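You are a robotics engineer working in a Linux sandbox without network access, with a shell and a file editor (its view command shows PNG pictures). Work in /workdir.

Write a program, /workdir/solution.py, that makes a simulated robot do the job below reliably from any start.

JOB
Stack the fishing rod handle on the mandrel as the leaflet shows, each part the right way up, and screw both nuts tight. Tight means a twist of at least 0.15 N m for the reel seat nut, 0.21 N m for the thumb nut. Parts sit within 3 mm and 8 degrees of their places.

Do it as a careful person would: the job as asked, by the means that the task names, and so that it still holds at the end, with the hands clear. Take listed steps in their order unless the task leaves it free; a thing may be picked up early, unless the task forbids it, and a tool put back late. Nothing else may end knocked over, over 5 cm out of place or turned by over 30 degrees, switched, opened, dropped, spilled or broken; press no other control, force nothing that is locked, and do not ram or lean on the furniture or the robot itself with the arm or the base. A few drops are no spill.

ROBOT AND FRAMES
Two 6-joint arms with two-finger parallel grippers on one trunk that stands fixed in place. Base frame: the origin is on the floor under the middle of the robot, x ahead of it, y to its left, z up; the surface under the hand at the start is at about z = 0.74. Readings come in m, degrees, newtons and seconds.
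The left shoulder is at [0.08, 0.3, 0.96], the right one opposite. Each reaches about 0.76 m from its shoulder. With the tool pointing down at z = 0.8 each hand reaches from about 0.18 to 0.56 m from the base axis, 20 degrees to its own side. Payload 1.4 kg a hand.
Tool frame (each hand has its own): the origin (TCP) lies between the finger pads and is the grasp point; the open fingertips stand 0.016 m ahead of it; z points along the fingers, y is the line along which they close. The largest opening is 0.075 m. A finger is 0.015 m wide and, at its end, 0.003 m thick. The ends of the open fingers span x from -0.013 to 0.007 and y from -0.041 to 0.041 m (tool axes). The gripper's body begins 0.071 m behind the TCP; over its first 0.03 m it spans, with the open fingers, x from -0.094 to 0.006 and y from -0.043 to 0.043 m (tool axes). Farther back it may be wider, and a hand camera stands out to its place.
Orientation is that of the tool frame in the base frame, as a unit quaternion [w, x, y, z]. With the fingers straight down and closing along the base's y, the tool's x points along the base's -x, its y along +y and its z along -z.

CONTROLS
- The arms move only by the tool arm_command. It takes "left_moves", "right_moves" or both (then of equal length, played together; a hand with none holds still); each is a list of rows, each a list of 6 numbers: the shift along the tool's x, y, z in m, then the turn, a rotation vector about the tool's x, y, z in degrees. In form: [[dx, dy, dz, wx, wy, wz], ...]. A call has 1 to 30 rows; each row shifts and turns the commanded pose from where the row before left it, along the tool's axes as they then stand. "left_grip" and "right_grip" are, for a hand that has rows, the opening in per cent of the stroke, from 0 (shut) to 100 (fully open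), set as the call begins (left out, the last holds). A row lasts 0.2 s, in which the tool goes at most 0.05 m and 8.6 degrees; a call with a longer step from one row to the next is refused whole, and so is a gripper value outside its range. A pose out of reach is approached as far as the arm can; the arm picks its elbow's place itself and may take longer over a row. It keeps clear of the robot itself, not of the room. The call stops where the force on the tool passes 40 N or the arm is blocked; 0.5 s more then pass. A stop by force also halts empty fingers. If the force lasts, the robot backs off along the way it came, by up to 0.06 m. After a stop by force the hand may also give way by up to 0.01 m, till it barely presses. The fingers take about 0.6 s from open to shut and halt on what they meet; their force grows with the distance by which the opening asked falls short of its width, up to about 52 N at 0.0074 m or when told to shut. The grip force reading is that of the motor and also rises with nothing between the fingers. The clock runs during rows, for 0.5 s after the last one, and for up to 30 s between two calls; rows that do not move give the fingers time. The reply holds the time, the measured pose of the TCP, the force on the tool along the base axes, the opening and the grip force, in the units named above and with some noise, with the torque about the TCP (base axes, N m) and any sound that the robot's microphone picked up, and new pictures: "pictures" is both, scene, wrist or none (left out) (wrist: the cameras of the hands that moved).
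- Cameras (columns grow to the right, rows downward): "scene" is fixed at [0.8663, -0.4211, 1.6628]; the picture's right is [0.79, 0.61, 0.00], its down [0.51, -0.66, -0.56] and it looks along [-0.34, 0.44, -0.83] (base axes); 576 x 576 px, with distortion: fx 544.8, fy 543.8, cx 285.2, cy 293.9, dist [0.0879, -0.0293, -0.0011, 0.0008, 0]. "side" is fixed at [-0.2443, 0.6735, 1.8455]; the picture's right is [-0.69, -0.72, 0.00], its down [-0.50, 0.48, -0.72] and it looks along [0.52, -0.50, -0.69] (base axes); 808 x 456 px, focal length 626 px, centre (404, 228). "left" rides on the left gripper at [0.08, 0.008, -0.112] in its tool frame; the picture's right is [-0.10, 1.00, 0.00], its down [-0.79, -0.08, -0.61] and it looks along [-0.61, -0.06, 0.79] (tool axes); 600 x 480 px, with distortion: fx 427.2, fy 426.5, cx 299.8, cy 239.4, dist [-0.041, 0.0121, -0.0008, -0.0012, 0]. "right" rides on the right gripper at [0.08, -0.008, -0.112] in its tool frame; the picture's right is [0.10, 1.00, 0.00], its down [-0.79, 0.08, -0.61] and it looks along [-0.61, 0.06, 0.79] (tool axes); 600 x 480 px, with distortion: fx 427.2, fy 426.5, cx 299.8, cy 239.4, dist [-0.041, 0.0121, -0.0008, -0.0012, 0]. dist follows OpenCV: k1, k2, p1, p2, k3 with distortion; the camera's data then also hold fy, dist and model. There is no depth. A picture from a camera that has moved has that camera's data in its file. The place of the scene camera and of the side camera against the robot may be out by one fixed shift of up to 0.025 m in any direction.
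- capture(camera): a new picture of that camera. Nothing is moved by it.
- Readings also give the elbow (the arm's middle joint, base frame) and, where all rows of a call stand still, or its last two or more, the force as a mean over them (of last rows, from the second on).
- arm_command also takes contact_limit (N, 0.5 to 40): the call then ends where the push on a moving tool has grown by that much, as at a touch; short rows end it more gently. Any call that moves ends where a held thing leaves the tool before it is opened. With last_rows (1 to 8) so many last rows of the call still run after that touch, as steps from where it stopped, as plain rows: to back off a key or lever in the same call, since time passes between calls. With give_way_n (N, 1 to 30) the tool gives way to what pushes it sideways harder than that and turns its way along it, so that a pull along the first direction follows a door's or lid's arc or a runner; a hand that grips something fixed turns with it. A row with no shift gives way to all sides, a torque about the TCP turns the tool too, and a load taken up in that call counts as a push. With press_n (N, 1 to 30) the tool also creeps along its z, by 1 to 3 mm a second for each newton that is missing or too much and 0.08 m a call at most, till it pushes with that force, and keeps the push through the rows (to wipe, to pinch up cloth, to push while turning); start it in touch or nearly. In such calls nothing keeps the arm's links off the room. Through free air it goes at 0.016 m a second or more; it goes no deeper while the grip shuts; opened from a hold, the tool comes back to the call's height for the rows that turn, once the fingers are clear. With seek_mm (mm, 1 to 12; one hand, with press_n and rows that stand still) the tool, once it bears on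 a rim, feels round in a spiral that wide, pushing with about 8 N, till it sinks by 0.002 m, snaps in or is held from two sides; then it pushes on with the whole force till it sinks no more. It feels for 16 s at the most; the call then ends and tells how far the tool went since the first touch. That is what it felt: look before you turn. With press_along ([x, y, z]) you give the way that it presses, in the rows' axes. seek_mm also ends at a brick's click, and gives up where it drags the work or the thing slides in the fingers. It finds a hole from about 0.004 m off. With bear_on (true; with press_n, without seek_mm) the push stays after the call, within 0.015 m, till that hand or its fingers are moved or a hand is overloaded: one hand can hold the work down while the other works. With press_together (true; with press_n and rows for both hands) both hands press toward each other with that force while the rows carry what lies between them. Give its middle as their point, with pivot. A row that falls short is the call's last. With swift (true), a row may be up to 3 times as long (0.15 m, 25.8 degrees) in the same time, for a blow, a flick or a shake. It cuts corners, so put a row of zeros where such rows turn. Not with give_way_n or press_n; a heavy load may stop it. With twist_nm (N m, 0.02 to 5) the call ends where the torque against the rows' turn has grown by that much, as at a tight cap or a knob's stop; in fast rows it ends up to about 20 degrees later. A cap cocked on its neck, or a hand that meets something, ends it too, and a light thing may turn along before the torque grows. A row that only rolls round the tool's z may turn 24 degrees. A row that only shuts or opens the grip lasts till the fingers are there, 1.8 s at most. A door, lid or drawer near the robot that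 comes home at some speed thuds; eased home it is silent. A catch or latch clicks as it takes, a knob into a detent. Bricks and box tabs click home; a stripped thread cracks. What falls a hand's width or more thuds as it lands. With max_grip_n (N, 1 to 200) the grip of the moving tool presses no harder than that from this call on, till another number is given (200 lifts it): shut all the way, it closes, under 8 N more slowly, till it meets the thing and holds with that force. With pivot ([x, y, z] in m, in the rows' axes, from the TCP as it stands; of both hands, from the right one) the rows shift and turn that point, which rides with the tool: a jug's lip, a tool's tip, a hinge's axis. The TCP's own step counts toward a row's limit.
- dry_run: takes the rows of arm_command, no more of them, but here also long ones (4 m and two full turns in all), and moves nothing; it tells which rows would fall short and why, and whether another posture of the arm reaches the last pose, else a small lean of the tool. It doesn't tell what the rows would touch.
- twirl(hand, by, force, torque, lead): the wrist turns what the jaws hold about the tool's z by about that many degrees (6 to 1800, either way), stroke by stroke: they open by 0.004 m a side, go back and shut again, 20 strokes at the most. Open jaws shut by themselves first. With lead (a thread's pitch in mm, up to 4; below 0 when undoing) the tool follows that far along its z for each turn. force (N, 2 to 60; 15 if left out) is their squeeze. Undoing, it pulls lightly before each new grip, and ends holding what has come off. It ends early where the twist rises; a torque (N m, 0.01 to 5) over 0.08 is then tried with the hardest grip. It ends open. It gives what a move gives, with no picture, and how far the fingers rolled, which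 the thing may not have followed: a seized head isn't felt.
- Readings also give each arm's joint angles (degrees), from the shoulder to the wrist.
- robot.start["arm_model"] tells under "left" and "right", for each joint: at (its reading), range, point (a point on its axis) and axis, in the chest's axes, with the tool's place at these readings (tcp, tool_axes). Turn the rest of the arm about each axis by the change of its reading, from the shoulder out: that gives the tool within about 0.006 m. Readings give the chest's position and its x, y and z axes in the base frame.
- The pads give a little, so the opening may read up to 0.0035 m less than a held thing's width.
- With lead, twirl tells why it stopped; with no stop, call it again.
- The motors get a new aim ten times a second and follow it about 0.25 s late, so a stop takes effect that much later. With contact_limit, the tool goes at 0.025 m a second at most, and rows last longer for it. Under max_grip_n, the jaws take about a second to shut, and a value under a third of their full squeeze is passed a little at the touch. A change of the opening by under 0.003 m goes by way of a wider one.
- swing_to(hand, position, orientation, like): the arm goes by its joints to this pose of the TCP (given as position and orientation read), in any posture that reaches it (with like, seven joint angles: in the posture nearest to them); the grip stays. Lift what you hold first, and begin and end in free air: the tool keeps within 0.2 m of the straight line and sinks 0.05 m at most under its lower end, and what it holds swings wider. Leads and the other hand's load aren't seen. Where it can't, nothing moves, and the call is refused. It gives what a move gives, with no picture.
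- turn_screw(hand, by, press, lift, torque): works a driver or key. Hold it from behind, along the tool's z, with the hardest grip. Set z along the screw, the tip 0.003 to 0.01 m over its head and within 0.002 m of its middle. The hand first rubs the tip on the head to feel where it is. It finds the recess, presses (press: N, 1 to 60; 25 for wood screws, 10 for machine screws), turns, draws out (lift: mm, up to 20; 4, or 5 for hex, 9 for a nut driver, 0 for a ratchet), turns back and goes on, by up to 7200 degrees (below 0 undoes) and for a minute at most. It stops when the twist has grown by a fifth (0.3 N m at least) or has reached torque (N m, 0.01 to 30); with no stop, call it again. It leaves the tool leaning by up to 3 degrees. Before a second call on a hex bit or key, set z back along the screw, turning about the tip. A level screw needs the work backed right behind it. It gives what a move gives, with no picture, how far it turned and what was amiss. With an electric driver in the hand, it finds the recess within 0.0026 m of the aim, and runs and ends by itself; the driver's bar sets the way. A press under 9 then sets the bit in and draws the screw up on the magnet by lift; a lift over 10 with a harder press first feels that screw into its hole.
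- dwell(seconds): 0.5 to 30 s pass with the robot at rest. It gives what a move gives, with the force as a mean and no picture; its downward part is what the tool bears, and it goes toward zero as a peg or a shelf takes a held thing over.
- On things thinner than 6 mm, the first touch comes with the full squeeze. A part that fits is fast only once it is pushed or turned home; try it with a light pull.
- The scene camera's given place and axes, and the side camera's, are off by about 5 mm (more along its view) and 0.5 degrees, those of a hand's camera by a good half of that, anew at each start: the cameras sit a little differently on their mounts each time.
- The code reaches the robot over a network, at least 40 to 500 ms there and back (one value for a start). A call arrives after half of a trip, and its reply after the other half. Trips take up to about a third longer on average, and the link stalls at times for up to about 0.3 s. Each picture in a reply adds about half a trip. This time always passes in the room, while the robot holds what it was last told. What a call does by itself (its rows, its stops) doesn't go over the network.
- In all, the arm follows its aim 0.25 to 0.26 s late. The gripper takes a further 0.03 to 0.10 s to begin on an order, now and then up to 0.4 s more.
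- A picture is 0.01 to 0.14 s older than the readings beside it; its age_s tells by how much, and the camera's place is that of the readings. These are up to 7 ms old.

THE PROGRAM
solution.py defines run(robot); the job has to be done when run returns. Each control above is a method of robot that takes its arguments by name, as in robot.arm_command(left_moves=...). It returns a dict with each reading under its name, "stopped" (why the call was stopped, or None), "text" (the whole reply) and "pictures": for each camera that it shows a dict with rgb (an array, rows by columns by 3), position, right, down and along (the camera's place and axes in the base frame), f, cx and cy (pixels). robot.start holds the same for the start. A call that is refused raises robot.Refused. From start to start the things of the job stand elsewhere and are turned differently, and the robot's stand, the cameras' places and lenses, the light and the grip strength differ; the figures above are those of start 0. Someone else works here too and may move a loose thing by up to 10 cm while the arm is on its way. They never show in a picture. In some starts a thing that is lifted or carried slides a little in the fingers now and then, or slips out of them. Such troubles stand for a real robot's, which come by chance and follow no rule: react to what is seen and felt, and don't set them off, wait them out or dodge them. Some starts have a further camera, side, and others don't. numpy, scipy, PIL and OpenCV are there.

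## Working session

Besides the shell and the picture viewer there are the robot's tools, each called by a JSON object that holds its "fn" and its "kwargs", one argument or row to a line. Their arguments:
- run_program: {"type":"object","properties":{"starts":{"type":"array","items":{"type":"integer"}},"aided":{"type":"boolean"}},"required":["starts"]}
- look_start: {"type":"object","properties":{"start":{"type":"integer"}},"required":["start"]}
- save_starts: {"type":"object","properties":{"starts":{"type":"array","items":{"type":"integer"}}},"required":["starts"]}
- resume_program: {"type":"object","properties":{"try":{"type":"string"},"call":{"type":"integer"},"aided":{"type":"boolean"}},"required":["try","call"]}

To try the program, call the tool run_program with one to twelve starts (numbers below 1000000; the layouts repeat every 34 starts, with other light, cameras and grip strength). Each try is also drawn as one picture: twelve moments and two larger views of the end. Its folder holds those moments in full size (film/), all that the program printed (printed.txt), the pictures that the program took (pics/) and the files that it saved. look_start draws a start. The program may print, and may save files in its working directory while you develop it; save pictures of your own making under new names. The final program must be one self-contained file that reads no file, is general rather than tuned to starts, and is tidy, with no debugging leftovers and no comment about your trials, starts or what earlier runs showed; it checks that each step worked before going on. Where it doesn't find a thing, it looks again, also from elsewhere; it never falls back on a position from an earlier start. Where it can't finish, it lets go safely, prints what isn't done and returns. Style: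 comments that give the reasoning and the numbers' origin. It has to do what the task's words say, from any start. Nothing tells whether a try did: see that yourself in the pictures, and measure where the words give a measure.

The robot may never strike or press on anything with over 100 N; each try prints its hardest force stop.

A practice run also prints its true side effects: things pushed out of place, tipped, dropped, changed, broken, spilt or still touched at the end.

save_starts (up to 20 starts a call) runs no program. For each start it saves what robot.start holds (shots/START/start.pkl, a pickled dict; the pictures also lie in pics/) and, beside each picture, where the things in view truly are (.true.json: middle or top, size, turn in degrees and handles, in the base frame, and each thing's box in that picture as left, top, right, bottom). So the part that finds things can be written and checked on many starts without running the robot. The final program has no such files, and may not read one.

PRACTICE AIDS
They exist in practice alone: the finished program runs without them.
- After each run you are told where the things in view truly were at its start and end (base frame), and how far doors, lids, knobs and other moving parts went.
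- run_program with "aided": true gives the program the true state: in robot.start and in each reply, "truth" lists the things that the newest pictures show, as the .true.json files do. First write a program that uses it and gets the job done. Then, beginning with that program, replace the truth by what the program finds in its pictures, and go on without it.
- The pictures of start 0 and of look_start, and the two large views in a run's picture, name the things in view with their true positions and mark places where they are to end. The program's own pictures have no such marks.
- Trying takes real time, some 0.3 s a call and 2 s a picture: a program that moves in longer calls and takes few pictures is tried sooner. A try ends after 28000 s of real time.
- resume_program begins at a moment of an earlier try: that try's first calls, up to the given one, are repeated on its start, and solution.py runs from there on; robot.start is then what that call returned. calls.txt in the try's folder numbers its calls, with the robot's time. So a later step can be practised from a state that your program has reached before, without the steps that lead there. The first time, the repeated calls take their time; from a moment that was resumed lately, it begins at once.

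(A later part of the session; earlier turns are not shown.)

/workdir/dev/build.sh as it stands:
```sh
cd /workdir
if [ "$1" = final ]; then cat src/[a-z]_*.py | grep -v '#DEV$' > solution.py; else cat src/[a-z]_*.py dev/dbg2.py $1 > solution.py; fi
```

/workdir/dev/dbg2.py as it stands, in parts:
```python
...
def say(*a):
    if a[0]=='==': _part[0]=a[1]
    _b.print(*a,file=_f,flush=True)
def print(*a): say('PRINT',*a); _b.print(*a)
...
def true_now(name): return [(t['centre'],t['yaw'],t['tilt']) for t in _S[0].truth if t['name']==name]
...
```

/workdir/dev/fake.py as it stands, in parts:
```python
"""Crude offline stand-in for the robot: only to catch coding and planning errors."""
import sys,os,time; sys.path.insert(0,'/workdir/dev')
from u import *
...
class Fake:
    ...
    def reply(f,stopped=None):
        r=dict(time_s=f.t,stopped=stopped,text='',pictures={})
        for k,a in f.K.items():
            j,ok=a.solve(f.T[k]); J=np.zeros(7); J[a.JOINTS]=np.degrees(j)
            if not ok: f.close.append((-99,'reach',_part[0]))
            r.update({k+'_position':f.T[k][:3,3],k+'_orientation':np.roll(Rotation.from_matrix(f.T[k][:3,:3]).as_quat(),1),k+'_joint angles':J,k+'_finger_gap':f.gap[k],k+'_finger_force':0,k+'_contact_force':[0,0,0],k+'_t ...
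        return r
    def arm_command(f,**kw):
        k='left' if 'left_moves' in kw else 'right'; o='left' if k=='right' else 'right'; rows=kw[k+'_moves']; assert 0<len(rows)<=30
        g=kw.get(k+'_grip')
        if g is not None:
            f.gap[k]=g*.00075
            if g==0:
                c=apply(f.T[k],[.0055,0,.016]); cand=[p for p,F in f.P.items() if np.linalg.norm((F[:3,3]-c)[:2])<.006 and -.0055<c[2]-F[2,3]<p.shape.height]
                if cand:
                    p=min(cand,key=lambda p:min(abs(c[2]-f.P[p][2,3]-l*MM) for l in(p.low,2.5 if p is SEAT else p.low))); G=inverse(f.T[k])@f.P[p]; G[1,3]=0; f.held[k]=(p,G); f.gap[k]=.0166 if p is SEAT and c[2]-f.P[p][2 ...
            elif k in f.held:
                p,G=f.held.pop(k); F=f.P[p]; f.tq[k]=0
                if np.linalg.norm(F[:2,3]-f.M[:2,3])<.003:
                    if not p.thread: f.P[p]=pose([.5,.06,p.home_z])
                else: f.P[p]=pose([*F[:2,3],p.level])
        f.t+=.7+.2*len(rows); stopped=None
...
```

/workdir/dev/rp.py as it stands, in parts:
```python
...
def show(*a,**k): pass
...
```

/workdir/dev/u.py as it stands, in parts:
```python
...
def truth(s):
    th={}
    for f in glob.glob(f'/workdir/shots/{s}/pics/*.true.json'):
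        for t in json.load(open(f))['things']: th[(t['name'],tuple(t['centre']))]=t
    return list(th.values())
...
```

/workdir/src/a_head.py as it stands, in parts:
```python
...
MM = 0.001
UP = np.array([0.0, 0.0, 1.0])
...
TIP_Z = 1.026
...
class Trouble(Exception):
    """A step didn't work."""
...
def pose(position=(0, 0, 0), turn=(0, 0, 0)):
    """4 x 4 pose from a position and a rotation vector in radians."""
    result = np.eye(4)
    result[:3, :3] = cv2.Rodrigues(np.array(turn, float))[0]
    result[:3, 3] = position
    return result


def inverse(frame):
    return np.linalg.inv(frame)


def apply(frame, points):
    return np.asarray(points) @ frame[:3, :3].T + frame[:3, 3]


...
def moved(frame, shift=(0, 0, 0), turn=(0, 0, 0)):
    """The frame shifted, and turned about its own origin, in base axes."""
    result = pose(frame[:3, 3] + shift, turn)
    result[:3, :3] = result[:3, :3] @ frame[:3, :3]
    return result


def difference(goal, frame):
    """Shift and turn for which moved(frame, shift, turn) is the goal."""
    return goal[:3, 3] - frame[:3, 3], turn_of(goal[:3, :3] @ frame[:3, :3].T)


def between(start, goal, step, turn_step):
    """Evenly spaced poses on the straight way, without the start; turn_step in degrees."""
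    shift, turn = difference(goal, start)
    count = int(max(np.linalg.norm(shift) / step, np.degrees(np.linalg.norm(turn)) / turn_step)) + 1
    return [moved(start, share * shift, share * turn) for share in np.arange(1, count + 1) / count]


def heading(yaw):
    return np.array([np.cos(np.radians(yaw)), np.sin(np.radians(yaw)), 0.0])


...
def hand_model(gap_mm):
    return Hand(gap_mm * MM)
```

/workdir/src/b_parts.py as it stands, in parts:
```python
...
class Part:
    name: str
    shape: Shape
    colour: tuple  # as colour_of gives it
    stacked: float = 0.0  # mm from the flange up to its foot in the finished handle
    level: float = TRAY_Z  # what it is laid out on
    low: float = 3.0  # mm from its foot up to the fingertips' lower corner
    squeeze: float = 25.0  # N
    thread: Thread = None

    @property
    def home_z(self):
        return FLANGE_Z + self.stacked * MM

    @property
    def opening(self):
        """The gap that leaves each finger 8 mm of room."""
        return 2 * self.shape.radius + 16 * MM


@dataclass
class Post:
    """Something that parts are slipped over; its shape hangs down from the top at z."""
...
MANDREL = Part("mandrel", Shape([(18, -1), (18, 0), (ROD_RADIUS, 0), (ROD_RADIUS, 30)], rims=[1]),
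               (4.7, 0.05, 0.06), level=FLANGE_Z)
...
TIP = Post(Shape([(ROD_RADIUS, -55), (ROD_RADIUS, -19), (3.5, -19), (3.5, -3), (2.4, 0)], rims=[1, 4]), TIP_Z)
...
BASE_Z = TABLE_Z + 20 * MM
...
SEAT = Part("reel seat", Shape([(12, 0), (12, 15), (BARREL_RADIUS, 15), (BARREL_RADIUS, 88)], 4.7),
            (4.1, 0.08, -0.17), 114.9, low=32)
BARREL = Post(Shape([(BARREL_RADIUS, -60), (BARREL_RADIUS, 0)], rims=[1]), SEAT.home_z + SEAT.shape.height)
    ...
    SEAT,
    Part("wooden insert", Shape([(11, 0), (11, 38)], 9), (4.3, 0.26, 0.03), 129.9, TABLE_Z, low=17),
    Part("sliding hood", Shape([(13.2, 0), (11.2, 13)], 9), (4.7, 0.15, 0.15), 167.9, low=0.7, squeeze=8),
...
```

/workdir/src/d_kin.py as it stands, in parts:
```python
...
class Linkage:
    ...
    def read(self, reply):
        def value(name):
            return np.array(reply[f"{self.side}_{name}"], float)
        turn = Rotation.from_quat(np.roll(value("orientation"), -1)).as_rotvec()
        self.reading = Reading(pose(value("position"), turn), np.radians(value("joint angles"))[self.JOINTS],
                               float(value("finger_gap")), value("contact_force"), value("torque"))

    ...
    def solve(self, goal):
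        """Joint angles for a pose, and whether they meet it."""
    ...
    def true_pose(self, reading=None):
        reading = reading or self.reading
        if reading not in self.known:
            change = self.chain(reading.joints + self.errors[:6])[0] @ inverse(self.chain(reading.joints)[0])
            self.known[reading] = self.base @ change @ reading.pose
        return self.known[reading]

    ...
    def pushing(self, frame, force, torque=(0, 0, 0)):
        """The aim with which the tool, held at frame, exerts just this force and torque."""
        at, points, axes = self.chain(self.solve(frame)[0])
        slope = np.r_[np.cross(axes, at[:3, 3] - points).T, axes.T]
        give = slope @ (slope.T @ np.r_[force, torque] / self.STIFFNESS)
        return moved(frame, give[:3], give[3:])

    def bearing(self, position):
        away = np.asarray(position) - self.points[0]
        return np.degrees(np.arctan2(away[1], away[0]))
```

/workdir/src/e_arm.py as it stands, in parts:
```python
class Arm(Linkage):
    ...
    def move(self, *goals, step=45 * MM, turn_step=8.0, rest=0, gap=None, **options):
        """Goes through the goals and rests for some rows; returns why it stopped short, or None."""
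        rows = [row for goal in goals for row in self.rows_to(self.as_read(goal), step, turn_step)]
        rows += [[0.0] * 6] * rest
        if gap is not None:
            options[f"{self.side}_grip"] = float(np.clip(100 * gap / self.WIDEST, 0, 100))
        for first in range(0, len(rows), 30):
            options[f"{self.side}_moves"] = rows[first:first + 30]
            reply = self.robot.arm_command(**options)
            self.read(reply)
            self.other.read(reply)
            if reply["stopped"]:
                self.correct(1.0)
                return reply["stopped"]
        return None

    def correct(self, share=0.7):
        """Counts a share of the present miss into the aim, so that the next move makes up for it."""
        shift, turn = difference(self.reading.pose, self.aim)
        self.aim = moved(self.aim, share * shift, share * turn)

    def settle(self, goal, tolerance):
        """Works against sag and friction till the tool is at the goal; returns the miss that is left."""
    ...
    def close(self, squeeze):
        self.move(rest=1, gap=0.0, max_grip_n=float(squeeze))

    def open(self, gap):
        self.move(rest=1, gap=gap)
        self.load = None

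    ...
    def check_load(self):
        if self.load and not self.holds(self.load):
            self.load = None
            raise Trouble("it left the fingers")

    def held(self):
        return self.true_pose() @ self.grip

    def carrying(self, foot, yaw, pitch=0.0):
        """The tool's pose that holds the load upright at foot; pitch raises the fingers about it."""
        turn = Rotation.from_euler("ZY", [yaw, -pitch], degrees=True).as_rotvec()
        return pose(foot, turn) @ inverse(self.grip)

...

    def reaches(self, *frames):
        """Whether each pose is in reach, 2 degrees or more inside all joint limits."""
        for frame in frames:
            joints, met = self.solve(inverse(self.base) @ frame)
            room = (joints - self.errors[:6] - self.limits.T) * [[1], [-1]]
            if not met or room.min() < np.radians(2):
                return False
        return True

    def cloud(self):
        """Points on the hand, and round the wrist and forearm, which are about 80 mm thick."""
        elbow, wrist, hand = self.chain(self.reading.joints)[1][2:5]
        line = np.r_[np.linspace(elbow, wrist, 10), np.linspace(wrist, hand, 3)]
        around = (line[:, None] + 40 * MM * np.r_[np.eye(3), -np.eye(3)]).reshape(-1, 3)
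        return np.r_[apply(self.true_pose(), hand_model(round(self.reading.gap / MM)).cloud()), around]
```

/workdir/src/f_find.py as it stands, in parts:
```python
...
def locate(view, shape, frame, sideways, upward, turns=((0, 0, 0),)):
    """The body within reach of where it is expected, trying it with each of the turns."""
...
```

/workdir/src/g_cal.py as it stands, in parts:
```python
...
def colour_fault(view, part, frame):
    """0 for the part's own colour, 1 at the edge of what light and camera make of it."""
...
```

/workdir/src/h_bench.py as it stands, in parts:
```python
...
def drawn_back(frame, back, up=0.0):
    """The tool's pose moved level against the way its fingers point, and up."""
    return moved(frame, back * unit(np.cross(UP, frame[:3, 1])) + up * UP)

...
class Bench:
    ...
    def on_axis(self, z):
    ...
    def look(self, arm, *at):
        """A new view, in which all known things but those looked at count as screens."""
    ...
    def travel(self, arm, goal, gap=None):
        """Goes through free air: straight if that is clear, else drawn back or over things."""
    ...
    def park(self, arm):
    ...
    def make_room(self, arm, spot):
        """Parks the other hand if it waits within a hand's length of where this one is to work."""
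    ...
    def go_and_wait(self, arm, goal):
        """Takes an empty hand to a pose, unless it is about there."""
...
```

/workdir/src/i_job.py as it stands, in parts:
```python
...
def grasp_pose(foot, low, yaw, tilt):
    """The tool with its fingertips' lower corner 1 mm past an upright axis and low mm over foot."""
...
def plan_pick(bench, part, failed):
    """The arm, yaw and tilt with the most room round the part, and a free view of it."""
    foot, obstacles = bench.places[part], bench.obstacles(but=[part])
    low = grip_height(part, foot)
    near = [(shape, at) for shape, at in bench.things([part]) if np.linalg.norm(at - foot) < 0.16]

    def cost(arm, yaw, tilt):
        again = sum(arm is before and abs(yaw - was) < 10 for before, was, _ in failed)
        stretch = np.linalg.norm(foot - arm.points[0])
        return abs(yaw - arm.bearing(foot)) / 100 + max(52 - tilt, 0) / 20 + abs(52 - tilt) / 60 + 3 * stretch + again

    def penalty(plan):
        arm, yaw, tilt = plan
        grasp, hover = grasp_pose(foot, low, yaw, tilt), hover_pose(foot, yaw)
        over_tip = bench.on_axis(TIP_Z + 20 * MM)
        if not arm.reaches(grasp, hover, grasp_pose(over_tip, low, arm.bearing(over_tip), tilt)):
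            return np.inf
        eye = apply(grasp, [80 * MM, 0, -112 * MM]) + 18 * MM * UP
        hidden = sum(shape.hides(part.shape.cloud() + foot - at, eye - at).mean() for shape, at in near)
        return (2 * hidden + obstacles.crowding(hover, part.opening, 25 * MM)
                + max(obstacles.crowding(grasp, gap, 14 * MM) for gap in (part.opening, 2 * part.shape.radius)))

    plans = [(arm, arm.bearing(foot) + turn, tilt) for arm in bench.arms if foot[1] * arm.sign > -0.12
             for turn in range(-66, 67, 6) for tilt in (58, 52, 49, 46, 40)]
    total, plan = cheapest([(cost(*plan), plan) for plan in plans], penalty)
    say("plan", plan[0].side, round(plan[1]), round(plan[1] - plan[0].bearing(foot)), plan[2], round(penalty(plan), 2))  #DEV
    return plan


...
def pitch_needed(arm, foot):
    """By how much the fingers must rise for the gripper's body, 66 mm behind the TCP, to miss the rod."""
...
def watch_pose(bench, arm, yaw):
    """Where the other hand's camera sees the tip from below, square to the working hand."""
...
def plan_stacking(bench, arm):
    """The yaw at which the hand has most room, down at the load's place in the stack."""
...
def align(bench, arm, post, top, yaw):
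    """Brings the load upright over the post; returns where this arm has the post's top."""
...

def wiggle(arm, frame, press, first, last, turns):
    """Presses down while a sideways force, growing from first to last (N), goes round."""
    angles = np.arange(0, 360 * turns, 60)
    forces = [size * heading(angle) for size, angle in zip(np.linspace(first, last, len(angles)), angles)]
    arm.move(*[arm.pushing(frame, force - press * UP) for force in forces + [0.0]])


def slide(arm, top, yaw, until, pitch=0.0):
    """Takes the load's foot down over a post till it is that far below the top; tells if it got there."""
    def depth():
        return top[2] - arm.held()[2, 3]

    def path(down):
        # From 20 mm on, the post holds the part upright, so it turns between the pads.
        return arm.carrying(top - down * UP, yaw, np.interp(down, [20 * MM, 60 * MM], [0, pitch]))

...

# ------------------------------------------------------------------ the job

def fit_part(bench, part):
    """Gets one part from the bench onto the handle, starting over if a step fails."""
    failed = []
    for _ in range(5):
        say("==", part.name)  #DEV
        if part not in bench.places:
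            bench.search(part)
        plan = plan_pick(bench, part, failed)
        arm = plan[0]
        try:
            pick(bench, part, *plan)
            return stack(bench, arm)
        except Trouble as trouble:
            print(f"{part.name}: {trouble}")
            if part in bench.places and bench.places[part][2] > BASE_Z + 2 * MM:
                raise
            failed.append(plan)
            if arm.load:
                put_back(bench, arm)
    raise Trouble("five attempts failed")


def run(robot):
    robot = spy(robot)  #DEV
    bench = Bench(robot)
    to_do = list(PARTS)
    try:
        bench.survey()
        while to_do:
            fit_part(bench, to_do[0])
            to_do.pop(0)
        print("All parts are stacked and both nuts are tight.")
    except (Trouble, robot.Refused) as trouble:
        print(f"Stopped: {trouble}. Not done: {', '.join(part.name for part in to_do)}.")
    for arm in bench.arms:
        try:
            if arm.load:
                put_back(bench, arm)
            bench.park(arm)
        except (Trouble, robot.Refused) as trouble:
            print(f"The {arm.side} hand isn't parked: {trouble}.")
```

```bash
cd /workdir && cat > /tmp/e.py <<'EOF'
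import re
def sub(path,a,b):
    s=open(path).read(); assert s.count(a)==1,(path,s.count(a),a); open(path,'w').write(s.replace(a,b))
def block(path,a,z,b):
    s=open(path).read(); i=s.index(a); j=s.index(z,i) if z else len(s); open(path,'w').write(s[:i]+b+s[j:])
EOF
cp /tmp/e.py dev/ed.py
cat > /tmp/e1.py <<'EOF'
import sys; sys.path.insert(0,'/workdir/dev')
from ed import *
E='src/e_arm.py'; J='src/i_job.py'
sub(E,'''            if reply["stopped"]:
                self.correct(1.0)
                return reply["stopped"]
''','''            if reply["stopped"] or "out of reach" in reply["text"]:
                self.correct(1.0)
                return reply["stopped"] or "out of reach"
''')
block(E,'    def reaches','    def cloud','''    def reaches(self, *frames):
        """Whether each pose is in reach, 2 degrees or more inside all joint limits."""
        for frame in frames:
            joints, met = self.solve(inverse(self.base) @ frame)
            room = (joints - self.errors[:6] - self.limits.T) * [[1], [-1]]
            # The elbow is straight at 14 degrees; near that the arm falls far behind its aim.
            if not met or room.min() < np.radians(2) or joints[2] < np.radians(35):
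                return False
            if (apply(frame, hand_model(0).pieces[-1])[:, ::2] < PLINTH).all(1).any():
                return False
        return True

''')
sub('src/a_head.py','BENCH =','PLINTH = (0.180, 0.870)\nBENCH =')
sub(J,'arm.reaches(grasp, hover, grasp_pose','arm.reaches(grasp, *between(grasp, hover, 30 * MM, 90), grasp_pose')
sub(J,'range(-66, 67, 6)','range(-84, 85, 6)')
block(J,'def slide(','# ------------------------------------------------------------------ the job','''def slide(arm, top, yaw, until, pitch):
    """Takes the load's foot down over a post till it is about that far below the top; tells if it got there."""
    def depth():
        return top[2] - arm.held()[2, 3]

    def path(down):
        # From 20 mm on, the post holds the part upright, so it turns between the pads.
        return arm.carrying(top - down * UP, yaw, np.interp(down, [20 * MM, 60 * MM], [0, pitch]))

    side_forces = [(0.2, 1.0), (0.8, 1.4), (1.2, 1.8)]
    for _ in range(12):
        before = depth()
        # Short steps at the mouth: a part that catches there is pressed with 1 N for each 2 mm.
        goal = min(until, max(before, 0) + (7 * MM if before < 9 * MM else 3 * before))
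        arm.move(*[path(down) for down in np.arange(goal, before, -20 * MM)[::-1]],
                 step=np.clip(before / 2, 3 * MM, 21 * MM))
        arm.check_load()
        stalled = depth() < (max(before, 0) + goal) / 2
        say("slide", round(before * 1e3, 1), round(depth() * 1e3, 1), round(until * 1e3, 1), int(stalled), (arm.held()[:2, 3] - top[:2]) * 1e3)  #DEV
        if np.linalg.norm(arm.held()[:2, 3] - top[:2]) > 10 * MM:
            break
        # Sag, and the part's turn between the pads, leave the depth a few mm in doubt.
        if depth() > max(until - (10 if stalled else 4) * MM, 5.5 * MM):
            return True
        if stalled:
            if not side_forces:
                break
            wiggle(arm, path(depth()), *side_forces.pop(0))
    return False


def slip_over(bench, arm, post, top, yaw, end_z):
    """Slips the load over a post and down to end_z; returns where this arm has the post's top."""
    top = np.r_[top[:2], post.z]
    for _ in range(4):
        top = align(bench, arm, post, top, yaw)
        if slide(arm, top, yaw, post.z - end_z, pitch_needed(arm, bench.on_axis(end_z))):
            return top
        arm.move(arm.true_pose(), arm.carrying(top + 7 * MM * UP, yaw), step=8 * MM)
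        arm.check_load()
    raise Trouble("it doesn't go on")


def stack(bench, arm):
    """Carries the load to the mandrel and down as far as it slides."""
    part = arm.load
    yaw = plan_stacking(bench, arm)
    bench.go_and_wait(arm.other, watch_pose(bench, arm, yaw))
    top = bench.on_axis(TIP_Z)
    try:
        bench.travel(arm, arm.carrying(top + 20 * MM * UP, yaw))
        if part.post is BARREL:
            top = slip_over(bench, arm, TIP, top, yaw, BARREL.z + 10 * MM)
        # Fingers that reach below a thin part let it go with their corners level with the stack.
        slip_over(bench, arm, part.post, top, yaw, part.rest_z + max(-part.low, 0.0) * MM)
        enough = 0.42
    except Trouble as trouble:
        if arm.load:
            arm.move(moved(arm.true_pose(), max(TIP_Z + 20 * MM - arm.held()[2, 3], 0) * UP), step=10 * MM)
            raise
        # A part that leaves the fingers may go down the rod by itself, but that must be plain to see.
        print(f"{part.name}: {trouble}")
        enough = 0.58
    let_go(arm, part)
    if not any(likeness_on_rod(bench, hand, part) > enough for hand in (arm, arm.other)):
        raise Trouble("it isn't on the rod")
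    bench.places[part] = bench.on_axis(part.home_z)


def let_go(arm, part):
    """Opens, and draws back slantwise so that the fingers leave the rod and the camera the table."""
    arm.open(part.opening)
    arm.correct()
    arm.move(drawn_back(arm.true_pose(), 40 * MM, 25 * MM), step=15 * MM)


def likeness_on_rod(bench, arm, part):
    """0 to 1: how well the part shows at the height to which it slides."""
    foot = bench.on_axis(part.rest_z)
    if np.linalg.norm(arm.true_pose()[:3, 3] - foot - part.low * MM * UP) > 0.085:
        bench.travel(arm, drawn_back(grasp_pose(foot, part.low, arm.bearing(foot), 55), 50 * MM, 25 * MM), part.opening)
    view = bench.look(arm, MANDREL)
    seen = locate(view, part.shape, pose(foot + MM * UP), 4 * MM, 3 * MM)
    show(view, "home", (part.shape, seen))  #DEV
    say("home", part.name, round(seen.score, 2), (seen.frame[:3, 3] - foot) * 1e3, round(colour_fault(view, part, seen.frame), 2))  #DEV
    return seen.score - 0.2 * colour_fault(view, part, seen.frame)


# ----------------------------------------------------------------- screwing

RUNNING_SQUEEZE = 25  # N: enough for the twist to show when the nut seats


class Screwing:
    """Runs a nut down by swinging the whole hand round the rod, stroke by stroke."""

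    def __init__(self, bench, nut):
        self.bench, self.nut = bench, nut
        self.foot = bench.on_axis(nut.rest_z)
        # The arm nearer to the mandrel has the wider swing.
        self.arm = min(bench.arms, key=lambda arm: np.linalg.norm(arm.points[0] - self.foot))
        self.holder = self.arm.other if nut.post is BARREL else None
        self.holder_yaw = 80 * self.arm.sign
        swing = [yaw for yaw in self.arm.bearing(self.foot) + np.arange(-58, 55, 4)
                 if self.arm.reaches(self.at(yaw)) and not (self.holder and abs(yaw - self.holder_yaw) < 90)]
        self.first, self.last = max(swing), min(swing)

    def at(self, yaw):
        return grasp_pose(self.foot, self.nut.low, yaw, 50 if self.holder else 55)

    def arc(self, start, end):
        return np.linspace(start, end, int(abs(end - start) / 7.5) + 2)[1:]

    def run(self):
        arm, holder = self.arm, self.holder
        try:
            if holder:
                self.hold_seat()
            else:
                self.bench.park(arm.other)
            self.bench.travel(arm, drawn_back(self.at(self.first), 40 * MM, 25 * MM), self.nut.opening)
            arm.settle(self.at(self.first), 1.5 * MM)
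            self.run_down()
        finally:
            let_go(arm, self.nut)
            if holder:
                holder.open(50 * MM)
                holder.move(drawn_back(holder.true_pose(), 65 * MM, 20 * MM), step=15 * MM)

    def hold_seat(self):
        """The seat is loose on the rod: level fingers hold its collar, under the other hand."""
        holder, collar = self.holder, self.bench.on_axis(SEAT.home_z)
        holds = [drawn_back(grasp_pose(collar, low, self.holder_yaw, 88), -8 * MM) for low in (3.0, 5.0, 1.0, 7.0)]
        self.bench.travel(holder, drawn_back(holds[0], 60 * MM, 10 * MM), 50 * MM)
        for hold in holds:
            holder.settle(hold, 1.5 * MM)
            holder.close(200)
            say("holder gap", holder.reading.gap)  #DEV
            # The trim ring below is 4 mm wider than the collar, the insert above 2 mm narrower.
            if -1.8 * MM < holder.reading.gap - 2 * SEAT.shape.radius < 1.5 * MM:
                return
            holder.open(50 * MM)
        raise Trouble("the seat's collar can't be held")

    def regrip(self, squeeze):
        """Opens, swings back to the stroke's beginning, and closes at the nut's present height."""
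        arm = self.arm
        arm.open(2 * self.nut.shape.radius + 11 * MM)
        arm.move(*[self.at(angle) for angle in self.arc(self.yaw_now(), self.first)], rest=1)
        view = self.bench.look(arm, self.nut, MANDREL)
        seen = locate(view, self.nut.shape, pose(self.foot), 4 * MM, 2.5 * MM)
        show(view, "nut", (self.nut.shape, seen))  #DEV
        say("nut", round(seen.score, 2), (seen.frame[:3, 3] - self.foot) * 1e3, round((self.foot[2] - self.nut.home_z) * 1e3, 1), true_now(self.nut.name), true_now("reel seat"))  #DEV
        if seen.score > 0.6:
            self.foot[2] = max((self.foot[2] + seen.frame[2, 3]) / 2, self.nut.home_z - MM)
        if np.linalg.norm(difference(self.at(self.first), arm.true_pose())[0]) > 2 * MM:
            arm.correct()
            arm.settle(self.at(self.first), 1.5 * MM)
        arm.close(squeeze)

    def yaw_now(self):
        closing = self.arm.true_pose()[:3, 1]
        return np.degrees(np.arctan2(-closing[0], closing[1]))

    def run_down(self):
        arm, nut = self.arm, self.nut
        # Twice the strokes that the thread's length needs: the nut lags the fingers a little.
        strokes = (nut.rest_z - nut.home_z) / (nut.thread.pitch * MM) * 360 / (self.first - self.last)
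        for stroke in range(int(2 * strokes)):
            self.regrip(RUNNING_SQUEEZE)
            press = 2.0 * (stroke < 2 or self.foot[2] > nut.rest_z - MM)
            stopped = arm.move(*[arm.pushing(self.at(angle), -press * UP) for angle in self.arc(self.first, self.last)],
                               twist_nm=0.15)
            self.foot[2] -= 0.9 * nut.thread.pitch * MM * (self.first - self.yaw_now()) / 360
            say("stroke", round(self.first - self.yaw_now()), arm.reading.torque[2], stopped)  #DEV
            if (stopped or stroke > 1.25 * strokes) and self.tighten():
                if self.foot[2] > nut.home_z + 5 * MM:
                    raise Trouble("it is fast before its seat")
                return
        raise Trouble("it doesn't get tight")

    def tighten(self):
        """Turns on with the hardest grip, 2 degrees at a time; tells whether the twist came."""
        self.regrip(200)
        beyond = []
        for turned in range(2, 51, 2):
            self.arm.move(self.at(self.first - turned))
            beyond.append(self.arm.reading.torque[2] - self.nut.thread.tight)
            self.bench.look(self.arm)  #DEV
            say("tighten", turned, self.arm.reading.torque[2], round(self.first - self.yaw_now(), 1), true_now(self.nut.name), true_now("reel seat"))  #DEV
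            # The reading holds up to 0.1 N m of joint friction; the rest is margin.
            if beyond[-1] > 0.25 or len(beyond) >= 6 and min(beyond[-6:]) > 0.12:
                return True
        return False


''')
block(J,'def wiggle(','def slide(','''def wiggle(arm, frame, first, last):
    """Presses down with 2 N while a sideways force, growing from first to last (N), goes twice round."""
    forces = [size * heading(angle) for size, angle in zip(np.linspace(first, last, 12), range(0, 720, 60))]
    arm.move(*[arm.pushing(frame, force - 2.0 * UP) for force in forces + [0.0]])
    arm.check_load()


''')
sub(J,'''            if part in bench.places and bench.places[part][2] > BASE_Z + 2 * MM:
                raise
''','')
sub(J,'''            fit_part(bench, to_do[0])
''','''            fit_part(bench, to_do[0])
            if to_do[0].thread:
                Screwing(bench, to_do[0]).run()
''')
sub(J,'range(5):\n        say("==",','range(8):\n        say("==",')
sub(J,'five attempts','eight attempts')
sub('src/b_parts.py','''    @property
    def opening''','''    @property
    def post(self):
        """The reel seat's barrel for a part with a wide bore, else the rod."""
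        return BARREL if self.shape.bore > BARREL.shape.radius else TIP

    @property
    def rest_z(self):
        """The height to which its foot slides by itself."""
        return self.post.z - self.thread.lead_in * MM if self.thread else self.home_z

    @property
    def opening''')
EOF
python3 /tmp/e1.py && sh dev/build.sh && export OMP_NUM_THREADS=1 && (python3 dev/fake.py 4 d & python3 dev/fake.py 15 m; wait) 2>&1 | cut -c1-600
```

```text
cork ring: it left the fingers
cork ring: it isn't on the rod
sliding hood: it left the fingers
sliding hood: it isn't on the rod
Stopped: the seat's collar can't be held. Not done: reel seat nut, tapered foregrip, winding check, clamp washer, thumb nut.
4 t 385 cpu 36 calls 328 ['reel seat nut', 'tapered foregrip', 'winding check', 'clamp washer', 'thumb nut'] {('rod', 'butt cap'): 3.8, ('hand', 'cork ring'): -6.6, ('hand', 'sliding hood'): -7.0, ('rod', 'reel seat nut'): -0.8}
green burl ring: it isn't where it was
reel seat: the fingers didn't close on it
reel seat: it isn't where it was
reel seat nut: it isn't where it was
Stopped: the seat's collar can't be held. Not done: reel seat nut, tapered foregrip, winding check, clamp washer, thumb nut.
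15 t 374 cpu 41 calls 322 ['reel seat nut', 'tapered foregrip', 'winding check', 'clamp washer', 'thumb nut'] {('wooden insert', 'butt cap'): 3.4, ('rod', 'butt cap'): 2.7, ('block', 'wooden insert'): -1.4, ('rod', 'wooden insert'): 2.1, ('rod', 'reel seat nut'): -0.9}
```

```bash
cd /workdir && cat > /tmp/e1.py <<'EOF'
import sys; sys.path.insert(0,'/workdir/dev')
from ed import *
J='src/i_job.py'
sub(J,'''> 0.085:
''','''> 0.085:
        bench.make_room(arm, foot)
''')
sub('src/b_parts.py','TABLE_Z, low=17','TABLE_Z, low=23')
sub('dev/fake.py','[:2])<.006 and','[:2])<(.011 if p is SEAT else .006) and')
EOF
python3 /tmp/e1.py && sh dev/build.sh && export OMP_NUM_THREADS=1 && (python3 dev/fake.py 4 d & python3 dev/fake.py 15 m; wait) 2>&1 | cut -c1-600; grep -A1 "^== wooden\|^== cork" /tmp/fake4/out.txt /tmp/fake15/out.txt | grep plan
```

```text
cork ring: it left the fingers
cork ring: it isn't on the rod
sliding hood: it left the fingers
sliding hood: it isn't on the rod
clamp washer: it left the fingers
clamp washer: it stands elsewhere than planned
All parts are stacked and both nuts are tight.
4 t 849 cpu 57 calls 639 [] {('rod', 'butt cap'): 3.8, ('block', 'clamp washer'): -1.1}
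green burl ring: it isn't where it was
reel seat: the fingers didn't close on it
reel seat: it isn't where it was
reel seat nut: it isn't where it was
thumb nut: it isn't where it was
All parts are stacked and both nuts are tight.
15 t 821 cpu 62 calls 621 [] {('wooden insert', 'butt cap'): 3.4, ('rod', 'butt cap'): 2.7, ('block', 'wooden insert'): 2.1}
/tmp/fake4/out.txt-plan left 42 42 52 0.0
/tmp/fake4/out.txt-plan left 55 42 52 0.0
/tmp/fake4/out.txt-plan left -44 -6 52 0.0
/tmp/fake15/out.txt-plan left -6 0 52 0.0
/tmp/fake15/out.txt-plan left 2 0 52 0.0
/tmp/fake15/out.txt-plan left -40 -12 58 17.42
```

```bash
cd /workdir && cat > /tmp/q.py <<'EOF'
import sys; sys.path.insert(0,'/workdir/dev')
from u import *
o=[]
for s in range(34):
    T={t['name']:t['centre'] for t in truth(s)}
    o.append(f"{s}:"+' '.join('%d,%d'%(T[n][0]*1e3,T[n][1]*1e3) for n in['wooden insert','thumb nut'] if n in T))
print(' | '.join(o))
EOF
python3 /tmp/q.py
```

```text
0:401,141 402,10 | 1:379,35 495,-61 | 2:383,166 345,35 | 3:399,123 366,47 | 4:390,42 403,-3 | 5:382,60 581,27 | 6:351,40 582,19 | 7:352,81 402,-11 | 8:405,189 343,64 | 9:495,177 371,56 | 10:429,186 343,19 | 11:474,153 405,-38 | 12:523,179 350,89 | 13:572,144 462,-74 | 14:542,171 396,-34 | 15:482,74 370,-19 | 16:376,150 400,18 | 17:426,169 452,-46 | 18:352,113 410,54 | 19:401,137 419,77 | 20:517,121 429,-42 | 21:399,87 364,19 | 22:469,200 593,12 | 23:366,95 398,-10 | 24:357,115 382,-22 | 25:375,55 429,-36 | 26:401,67 538,-41 | 27:375,147 363,-38 | 28:464,171 356,60 | 29:444,200 466,-36 | 30:398,48 556,-39 | 31:437,167 402,-28 | 32:408,49 367,-18 | 33:564,139 553,-31
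```

{"fn": "run_program", "kwargs": {
  "starts": [15,20,4,3,11,19],
  "aided": true
}}

```text
start 15: the program ran to its end; ended at 984 s after 695 calls; force stops 0; side effects: none; picture: runs/020_start15/film.png
truly, at the start (base frame, m): butt cap middle [0.456, 0.199, 0.758], turned -114.0 degrees; dark burl ring middle [0.591, 0.281, 0.755], turned -114.0 degrees; cork ring middle [0.482, 0.258, 0.762], turned -114.0 degrees; green burl ring middle [0.538, 0.162, 0.755], turned -114.0 degrees; cork ring middle [0.509, 0.318, 0.762], turned -114.0 degrees; red burl ring middle [0.564, 0.221, 0.755], turned -114.0 degrees; trim ring middle [0.423, -0.289, 0.753], turned -89.0 degrees; reel seat middle [0.513, -0.353, 0.793], turned -89.0 degrees; wooden insert middle [0.482, 0.074, 0.759], turned -91.0 degrees; sliding hood middle [0.423, -0.354, 0.755], turned -89.0 degrees; cushion ring middle [0.479, -0.223, 0.759], turned -89.0 degrees; tapered foregrip middle [0.523, 0.24, 0.764], turned -114.0 degrees; winding check middle [0.468, -0.288, 0.753], turned -89.0 degrees; clamp washer middle [0.422, -0.224, 0.758], turned -89.0 degrees; reel seat nut middle [0.516, -0.288, 0.754], turned -89.0 degrees; thumb nut middle [0.37, -0.019, 0.747], turned -119.0 degrees
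truly, at the end (base frame, m): butt cap middle [0.5, -0.04, 0.773], turned -144.0 degrees; dark burl ring middle [0.5, -0.04, 0.788], turned -149.0 degrees; cork ring middle [0.5, -0.04, 0.807], turned -146.0 degrees; green burl ring middle [0.5, -0.04, 0.826], turned -137.0 degrees; cork ring middle [0.5, -0.04, 0.845], turned -152.0 degrees; red burl ring middle [0.501, -0.04, 0.864], turned -135.0 degrees; trim ring middle [0.5, -0.04, 0.875], turned -60.0 degrees; reel seat middle [0.5, -0.04, 0.923], turned -46.0 degrees; wooden insert middle [0.5, -0.04, 0.914], turned -100.0 degrees; sliding hood middle [0.5, -0.04, 0.939], turned -44.0 degrees; cushion ring middle [0.501, -0.04, 0.948], turned -39.0 degrees; tapered foregrip middle [0.5, -0.04, 0.982], turned -145.0 degrees; winding check middle [0.5, -0.04, 1.001], turned -77.0 degrees; clamp washer middle [0.5, -0.04, 1.007], turned -78.0 degrees; reel seat nut middle [0.5, -0.04, 0.955], turned -73.0 degrees; thumb nut middle [0.5, -0.04, 1.014], turned 119.0 degrees
winding check: the fingers didn't close on it
winding check: it stands elsewhere than planned
All parts are stacked and both nuts are tight.

start 20: the program ran to its end; ended at 1135 s after 851 calls; force stops 0; side effects: none; picture: runs/020_start20/film.png
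truly, at the start (base frame, m): butt cap middle [0.537, 0.204, 0.758], turned -72.0 degrees; dark burl ring middle [0.582, 0.355, 0.755], turned -72.0 degrees; cork ring middle [0.517, 0.265, 0.762], turned -72.0 degrees; green burl ring middle [0.622, 0.231, 0.755], turned -72.0 degrees; cork ring middle [0.497, 0.327, 0.762], turned -72.0 degrees; red burl ring middle [0.602, 0.293, 0.755], turned -72.0 degrees; trim ring middle [0.497, -0.264, 0.753], turned -79.0 degrees; reel seat middle [0.598, -0.31, 0.793], turned -79.0 degrees; wooden insert middle [0.517, 0.121, 0.759], turned -111.0 degrees; sliding hood middle [0.51, -0.328, 0.755], turned -79.0 degrees; cushion ring middle [0.54, -0.189, 0.759], turned -79.0 degrees; tapered foregrip middle [0.56, 0.279, 0.764], turned -72.0 degrees; winding check middle [0.541, -0.255, 0.753], turned -79.0 degrees; clamp washer middle [0.484, -0.2, 0.758], turned -79.0 degrees; reel seat nut middle [0.588, -0.246, 0.754], turned -79.0 degrees; thumb nut middle [0.429, -0.042, 0.747], turned -70.0 degrees
truly, at the end (base frame, m): butt cap middle [0.55, 0.01, 0.773], turned -101.0 degrees; dark burl ring middle [0.55, 0.01, 0.788], turned -104.0 degrees; cork ring middle [0.55, 0.01, 0.807], turned -104.0 degrees; green burl ring middle [0.55, 0.01, 0.826], turned -104.0 degrees; cork ring middle [0.55, 0.01, 0.845], turned -107.0 degrees; red burl ring middle [0.55, 0.01, 0.864], turned -34.0 degrees; trim ring middle [0.55, 0.01, 0.875], turned -50.0 degrees; reel seat middle [0.55, 0.01, 0.923], turned -65.0 degrees; wooden insert middle [0.55, 0.01, 0.914], turned -138.0 degrees; sliding hood middle [0.55, 0.009, 0.939], turned -62.0 degrees; cushion ring middle [0.551, 0.009, 0.948], turned -73.0 degrees;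 tapered foregrip middle [0.55, 0.01, 0.982], turned -102.0 degrees; winding check middle [0.55, 0.01, 1.001], turned -39.0 degrees; clamp washer middle [0.55, 0.01, 1.006], turned -54.0 degrees; reel seat nut middle [0.55, 0.01, 0.955], turned -81.0 degrees; thumb nut middle [0.55, 0.01, 1.014], turned -179.0 degrees
red burl ring: it isn't where it was
All parts are stacked and both nuts are tight.

start 4: the program ran to its end; ended at 960 s after 704 calls; force stops 0; side effects: none; picture: runs/020_start4/film.png
truly, at the start (base frame, m): butt cap middle [0.371, 0.242, 0.758], turned -66.0 degrees; dark burl ring middle [0.4, 0.397, 0.755], turned -66.0 degrees; cork ring middle [0.345, 0.301, 0.762], turned -66.0 degrees; green burl ring middle [0.453, 0.278, 0.755], turned -66.0 degrees; cork ring middle [0.318, 0.36, 0.762], turned -66.0 degrees; red burl ring middle [0.427, 0.337, 0.755], turned -66.0 degrees; trim ring middle [0.425, -0.203, 0.753], turned -94.0 degrees; reel seat middle [0.51, -0.274, 0.793], turned -94.0 degrees; wooden insert middle [0.39, 0.042, 0.759], turned -81.0 degrees; sliding hood middle [0.42, -0.268, 0.755], turned -94.0 degrees; cushion ring middle [0.486, -0.142, 0.759], turned -94.0 degrees; tapered foregrip middle [0.386, 0.319, 0.764], turned -66.0 degrees; winding check middle [0.47, -0.206, 0.753], turned -94.0 degrees; clamp washer middle [0.429, -0.138, 0.758], turned -94.0 degrees; reel seat nut middle [0.518, -0.209, 0.754], turned -94.0 degrees; thumb nut middle [0.403, -0.003, 0.747], turned -91.0 degrees
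truly, at the end (base frame, m): butt cap middle [0.5, 0.06, 0.773], turned -113.0 degrees; dark burl ring middle [0.5, 0.06, 0.788], turned -100.0 degrees; cork ring middle [0.5, 0.06, 0.845], turned -138.0 degrees; green burl ring middle [0.5, 0.06, 0.826], turned -106.0 degrees; cork ring middle [0.5, 0.06, 0.807], turned -34.0 degrees; red burl ring middle [0.5, 0.06, 0.864], turned -102.0 degrees; trim ring middle [0.5, 0.06, 0.875], turned -70.0 degrees; reel seat middle [0.5, 0.06, 0.923], turned -65.0 degrees; wooden insert middle [0.5, 0.059, 0.914], turned -71.0 degrees; sliding hood middle [0.501, 0.059, 0.939], turned -78.0 degrees; cushion ring middle [0.501, 0.059, 0.948], turned -67.0 degrees; tapered foregrip middle [0.5, 0.06, 0.982], turned -100.0 degrees; winding check middle [0.5, 0.06, 1.001], turned -67.0 degrees; clamp washer middle [0.5, 0.06, 1.006], turned -54.0 degrees; reel seat nut middle [0.5, 0.06, 0.955], turned -79.0 degrees; thumb nut middle [0.5, 0.06, 1.014], turned 163.0 degrees
sliding hood: it stands elsewhere than planned
sliding hood: it isn't where it was
All parts are stacked and both nuts are tight.

start 3: the program ran to its end; ended at 1122 s after 740 calls; force stops 0; side effects: none; picture: runs/020_start3/film.png
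truly, at the start (base frame, m): butt cap middle [0.401, 0.268, 0.758], turned -100.0 degrees; dark burl ring middle [0.512, 0.381, 0.755], turned -100.0 degrees; cork ring middle [0.412, 0.332, 0.762], turned -100.0 degrees; green burl ring middle [0.49, 0.253, 0.755], turned -100.0 degrees; cork ring middle [0.423, 0.396, 0.762], turned -100.0 degrees; red burl ring middle [0.501, 0.317, 0.755], turned -100.0 degrees; trim ring middle [0.464, -0.18, 0.753], turned -89.0 degrees; reel seat middle [0.556, -0.242, 0.793], turned -89.0 degrees; wooden insert middle [0.399, 0.123, 0.759], turned -61.0 degrees; sliding hood middle [0.466, -0.245, 0.755], turned -89.0 degrees; cushion ring middle [0.519, -0.113, 0.759], turned -89.0 degrees; tapered foregrip middle [0.457, 0.324, 0.764], turned -100.0 degrees; winding check middle [0.509, -0.179, 0.753], turned -89.0 degrees; clamp washer middle [0.462, -0.115, 0.758], turned -89.0 degrees; reel seat nut middle [0.557, -0.177, 0.754], turned -89.0 degrees; thumb nut middle [0.366, 0.047, 0.747], turned -112.0 degrees
truly, at the end (base frame, m): butt cap middle [0.5, 0.06, 0.773], turned -125.0 degrees; dark burl ring middle [0.5, 0.06, 0.788], turned -138.0 degrees; cork ring middle [0.5, 0.06, 0.807], turned -137.0 degrees; green burl ring middle [0.5, 0.06, 0.826], turned -137.0 degrees; cork ring middle [0.5, 0.06, 0.845], turned -65.0 degrees; red burl ring middle [0.5, 0.06, 0.864], turned -139.0 degrees; trim ring middle [0.5, 0.06, 0.875], turned -70.0 degrees; reel seat middle [0.5, 0.06, 0.923], turned -66.0 degrees; wooden insert middle [0.5, 0.06, 0.914], turned -68.0 degrees; sliding hood middle [0.501, 0.059, 0.939], turned -73.0 degrees; cushion ring middle [0.501, 0.06, 0.948], turned -155.0 degrees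; tapered foregrip middle [0.5, 0.06, 0.982], turned -135.0 degrees; winding check middle [0.5, 0.06, 1.001], turned -67.0 degrees; clamp washer middle [0.5, 0.06, 1.006], turned -50.0 degrees; reel seat nut middle [0.5, 0.06, 0.955], turned -105.0 degrees; thumb nut middle [0.5, 0.06, 1.014], turned 151.0 degrees
cork ring: it isn't where it was
reel seat nut: it left the fingers
reel seat nut: it isn't on the rod
All parts are stacked and both nuts are tight.

start 11: the program ran to its end; ended at 437 s after 298 calls; force stops 0; side effects: none; picture: runs/020_start11/film.png
truly, at the start (base frame, m): butt cap middle [0.454, 0.244, 0.758], turned -83.0 degrees; dark burl ring middle [0.527, 0.384, 0.755], turned -83.0 degrees; cork ring middle [0.446, 0.308, 0.762], turned -83.0 degrees; green burl ring middle [0.544, 0.255, 0.755], turned -83.0 degrees; cork ring middle [0.438, 0.373, 0.762], turned -83.0 degrees; red burl ring middle [0.535, 0.32, 0.755], turned -83.0 degrees; trim ring middle [0.41, -0.181, 0.753], turned -87.0 degrees; reel seat middle [0.502, -0.242, 0.793], turned -87.0 degrees; wooden insert middle [0.474, 0.153, 0.759], turned -87.0 degrees; sliding hood middle [0.413, -0.246, 0.755], turned -87.0 degrees; cushion ring middle [0.464, -0.114, 0.759], turned -87.0 degrees; tapered foregrip middle [0.491, 0.314, 0.764], turned -83.0 degrees; winding check middle [0.455, -0.179, 0.753], turned -87.0 degrees; clamp washer middle [0.407, -0.116, 0.758], turned -87.0 degrees; reel seat nut middle [0.503, -0.177, 0.754], turned -87.0 degrees; thumb nut middle [0.405, -0.038, 0.747], turned -95.0 degrees
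truly, at the end (base frame, m): butt cap middle [0.5, 0.06, 0.773], turned -103.0 degrees; dark burl ring middle [0.5, 0.06, 0.788], turned -102.0 degrees; cork ring middle [0.5, 0.06, 0.845], turned -95.0 degrees; green burl ring middle [0.5, 0.06, 0.826], turned -101.0 degrees; cork ring middle [0.5, 0.06, 0.807], turned -124.0 degrees; red burl ring middle [0.5, 0.06, 0.864], turned -102.0 degrees; trim ring middle [0.5, 0.06, 0.874], turned -67.0 degrees; reel seat middle [0.5, 0.06, 0.922], turned -64.0 degrees; wooden insert middle [0.501, 0.06, 0.913], turned -104.0 degrees; sliding hood middle [0.415, -0.245, 0.755], turned -93.0 degrees; cushion ring middle [0.464, -0.114, 0.759], turned -87.0 degrees; tapered foregrip middle [0.491, 0.314, 0.764], turned -83.0 degrees; winding check middle [0.455, -0.179, 0.753], turned -87.0 degrees; clamp washer middle [0.407, -0.116, 0.758], turned -87.0 degrees; reel seat nut middle [0.503, -0.177, 0.754], turned -87.0 degrees; thumb nut middle [0.405, -0.038, 0.747], turned -95.0 degrees
sliding hood: stopped in row 1 (right hand): the held thing left the tool; the commanded pose is now the measured one
Stopped: it left the fingers. Not done: sliding hood, cushion ring, reel seat nut, tapered foregrip, winding check, clamp washer, thumb nut.

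start 19: the program ran to its end; ended at 1041 s after 739 calls; force stops 0; side effects: none; picture: runs/020_start19/film.png
truly, at the start (base frame, m): butt cap middle [0.425, 0.254, 0.758], turned -104.0 degrees; dark burl ring middle [0.543, 0.359, 0.755], turned -104.0 degrees; cork ring middle [0.44, 0.317, 0.762], turned -104.0 degrees; green burl ring middle [0.512, 0.232, 0.755], turned -104.0 degrees; cork ring middle [0.455, 0.38, 0.762], turned -104.0 degrees; red burl ring middle [0.528, 0.296, 0.755], turned -104.0 degrees; trim ring middle [0.445, -0.203, 0.753], turned -84.0 degrees; reel seat middle [0.541, -0.258, 0.793], turned -84.0 degrees; wooden insert middle [0.401, 0.137, 0.759], turned -78.0 degrees; sliding hood middle [0.452, -0.268, 0.755], turned -84.0 degrees; cushion ring middle [0.495, -0.132, 0.759], turned -84.0 degrees; tapered foregrip middle [0.484, 0.306, 0.764], turned -104.0 degrees; winding check middle [0.49, -0.198, 0.753], turned -84.0 degrees; clamp washer middle [0.438, -0.138, 0.758], turned -84.0 degrees; reel seat nut middle [0.537, -0.193, 0.754], turned -84.0 degrees; thumb nut middle [0.419, 0.077, 0.747], turned -82.0 degrees
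truly, at the end (base frame, m): butt cap middle [0.5, 0.06, 0.773], turned -125.0 degrees; dark burl ring middle [0.5, 0.06, 0.788], turned -140.0 degrees; cork ring middle [0.5, 0.06, 0.845], turned -138.0 degrees; green burl ring middle [0.5, 0.06, 0.826], turned -126.0 degrees; cork ring middle [0.5, 0.06, 0.807], turned -140.0 degrees; red burl ring middle [0.5, 0.06, 0.864], turned -138.0 degrees; trim ring middle [0.5, 0.059, 0.875], turned -60.0 degrees; reel seat middle [0.5, 0.06, 0.923], turned -51.0 degrees; wooden insert middle [0.5, 0.061, 0.914], turned -87.0 degrees; sliding hood middle [0.5, 0.061, 0.939], turned -60.0 degrees; cushion ring middle [0.5, 0.06, 0.948], turned -62.0 degrees; tapered foregrip middle [0.5, 0.06, 0.982], turned -135.0 degrees; winding check middle [0.5, 0.06, 1.001], turned -64.0 degrees; clamp washer middle [0.5, 0.06, 1.006], turned -49.0 degrees; reel seat nut middle [0.5, 0.06, 0.955], turned -78.0 degrees; thumb nut middle [0.5, 0.06, 1.014], turned 91.0 degrees
thumb nut: it left the fingers
thumb nut: it isn't on the rod
All parts are stacked and both nuts are tight.
```

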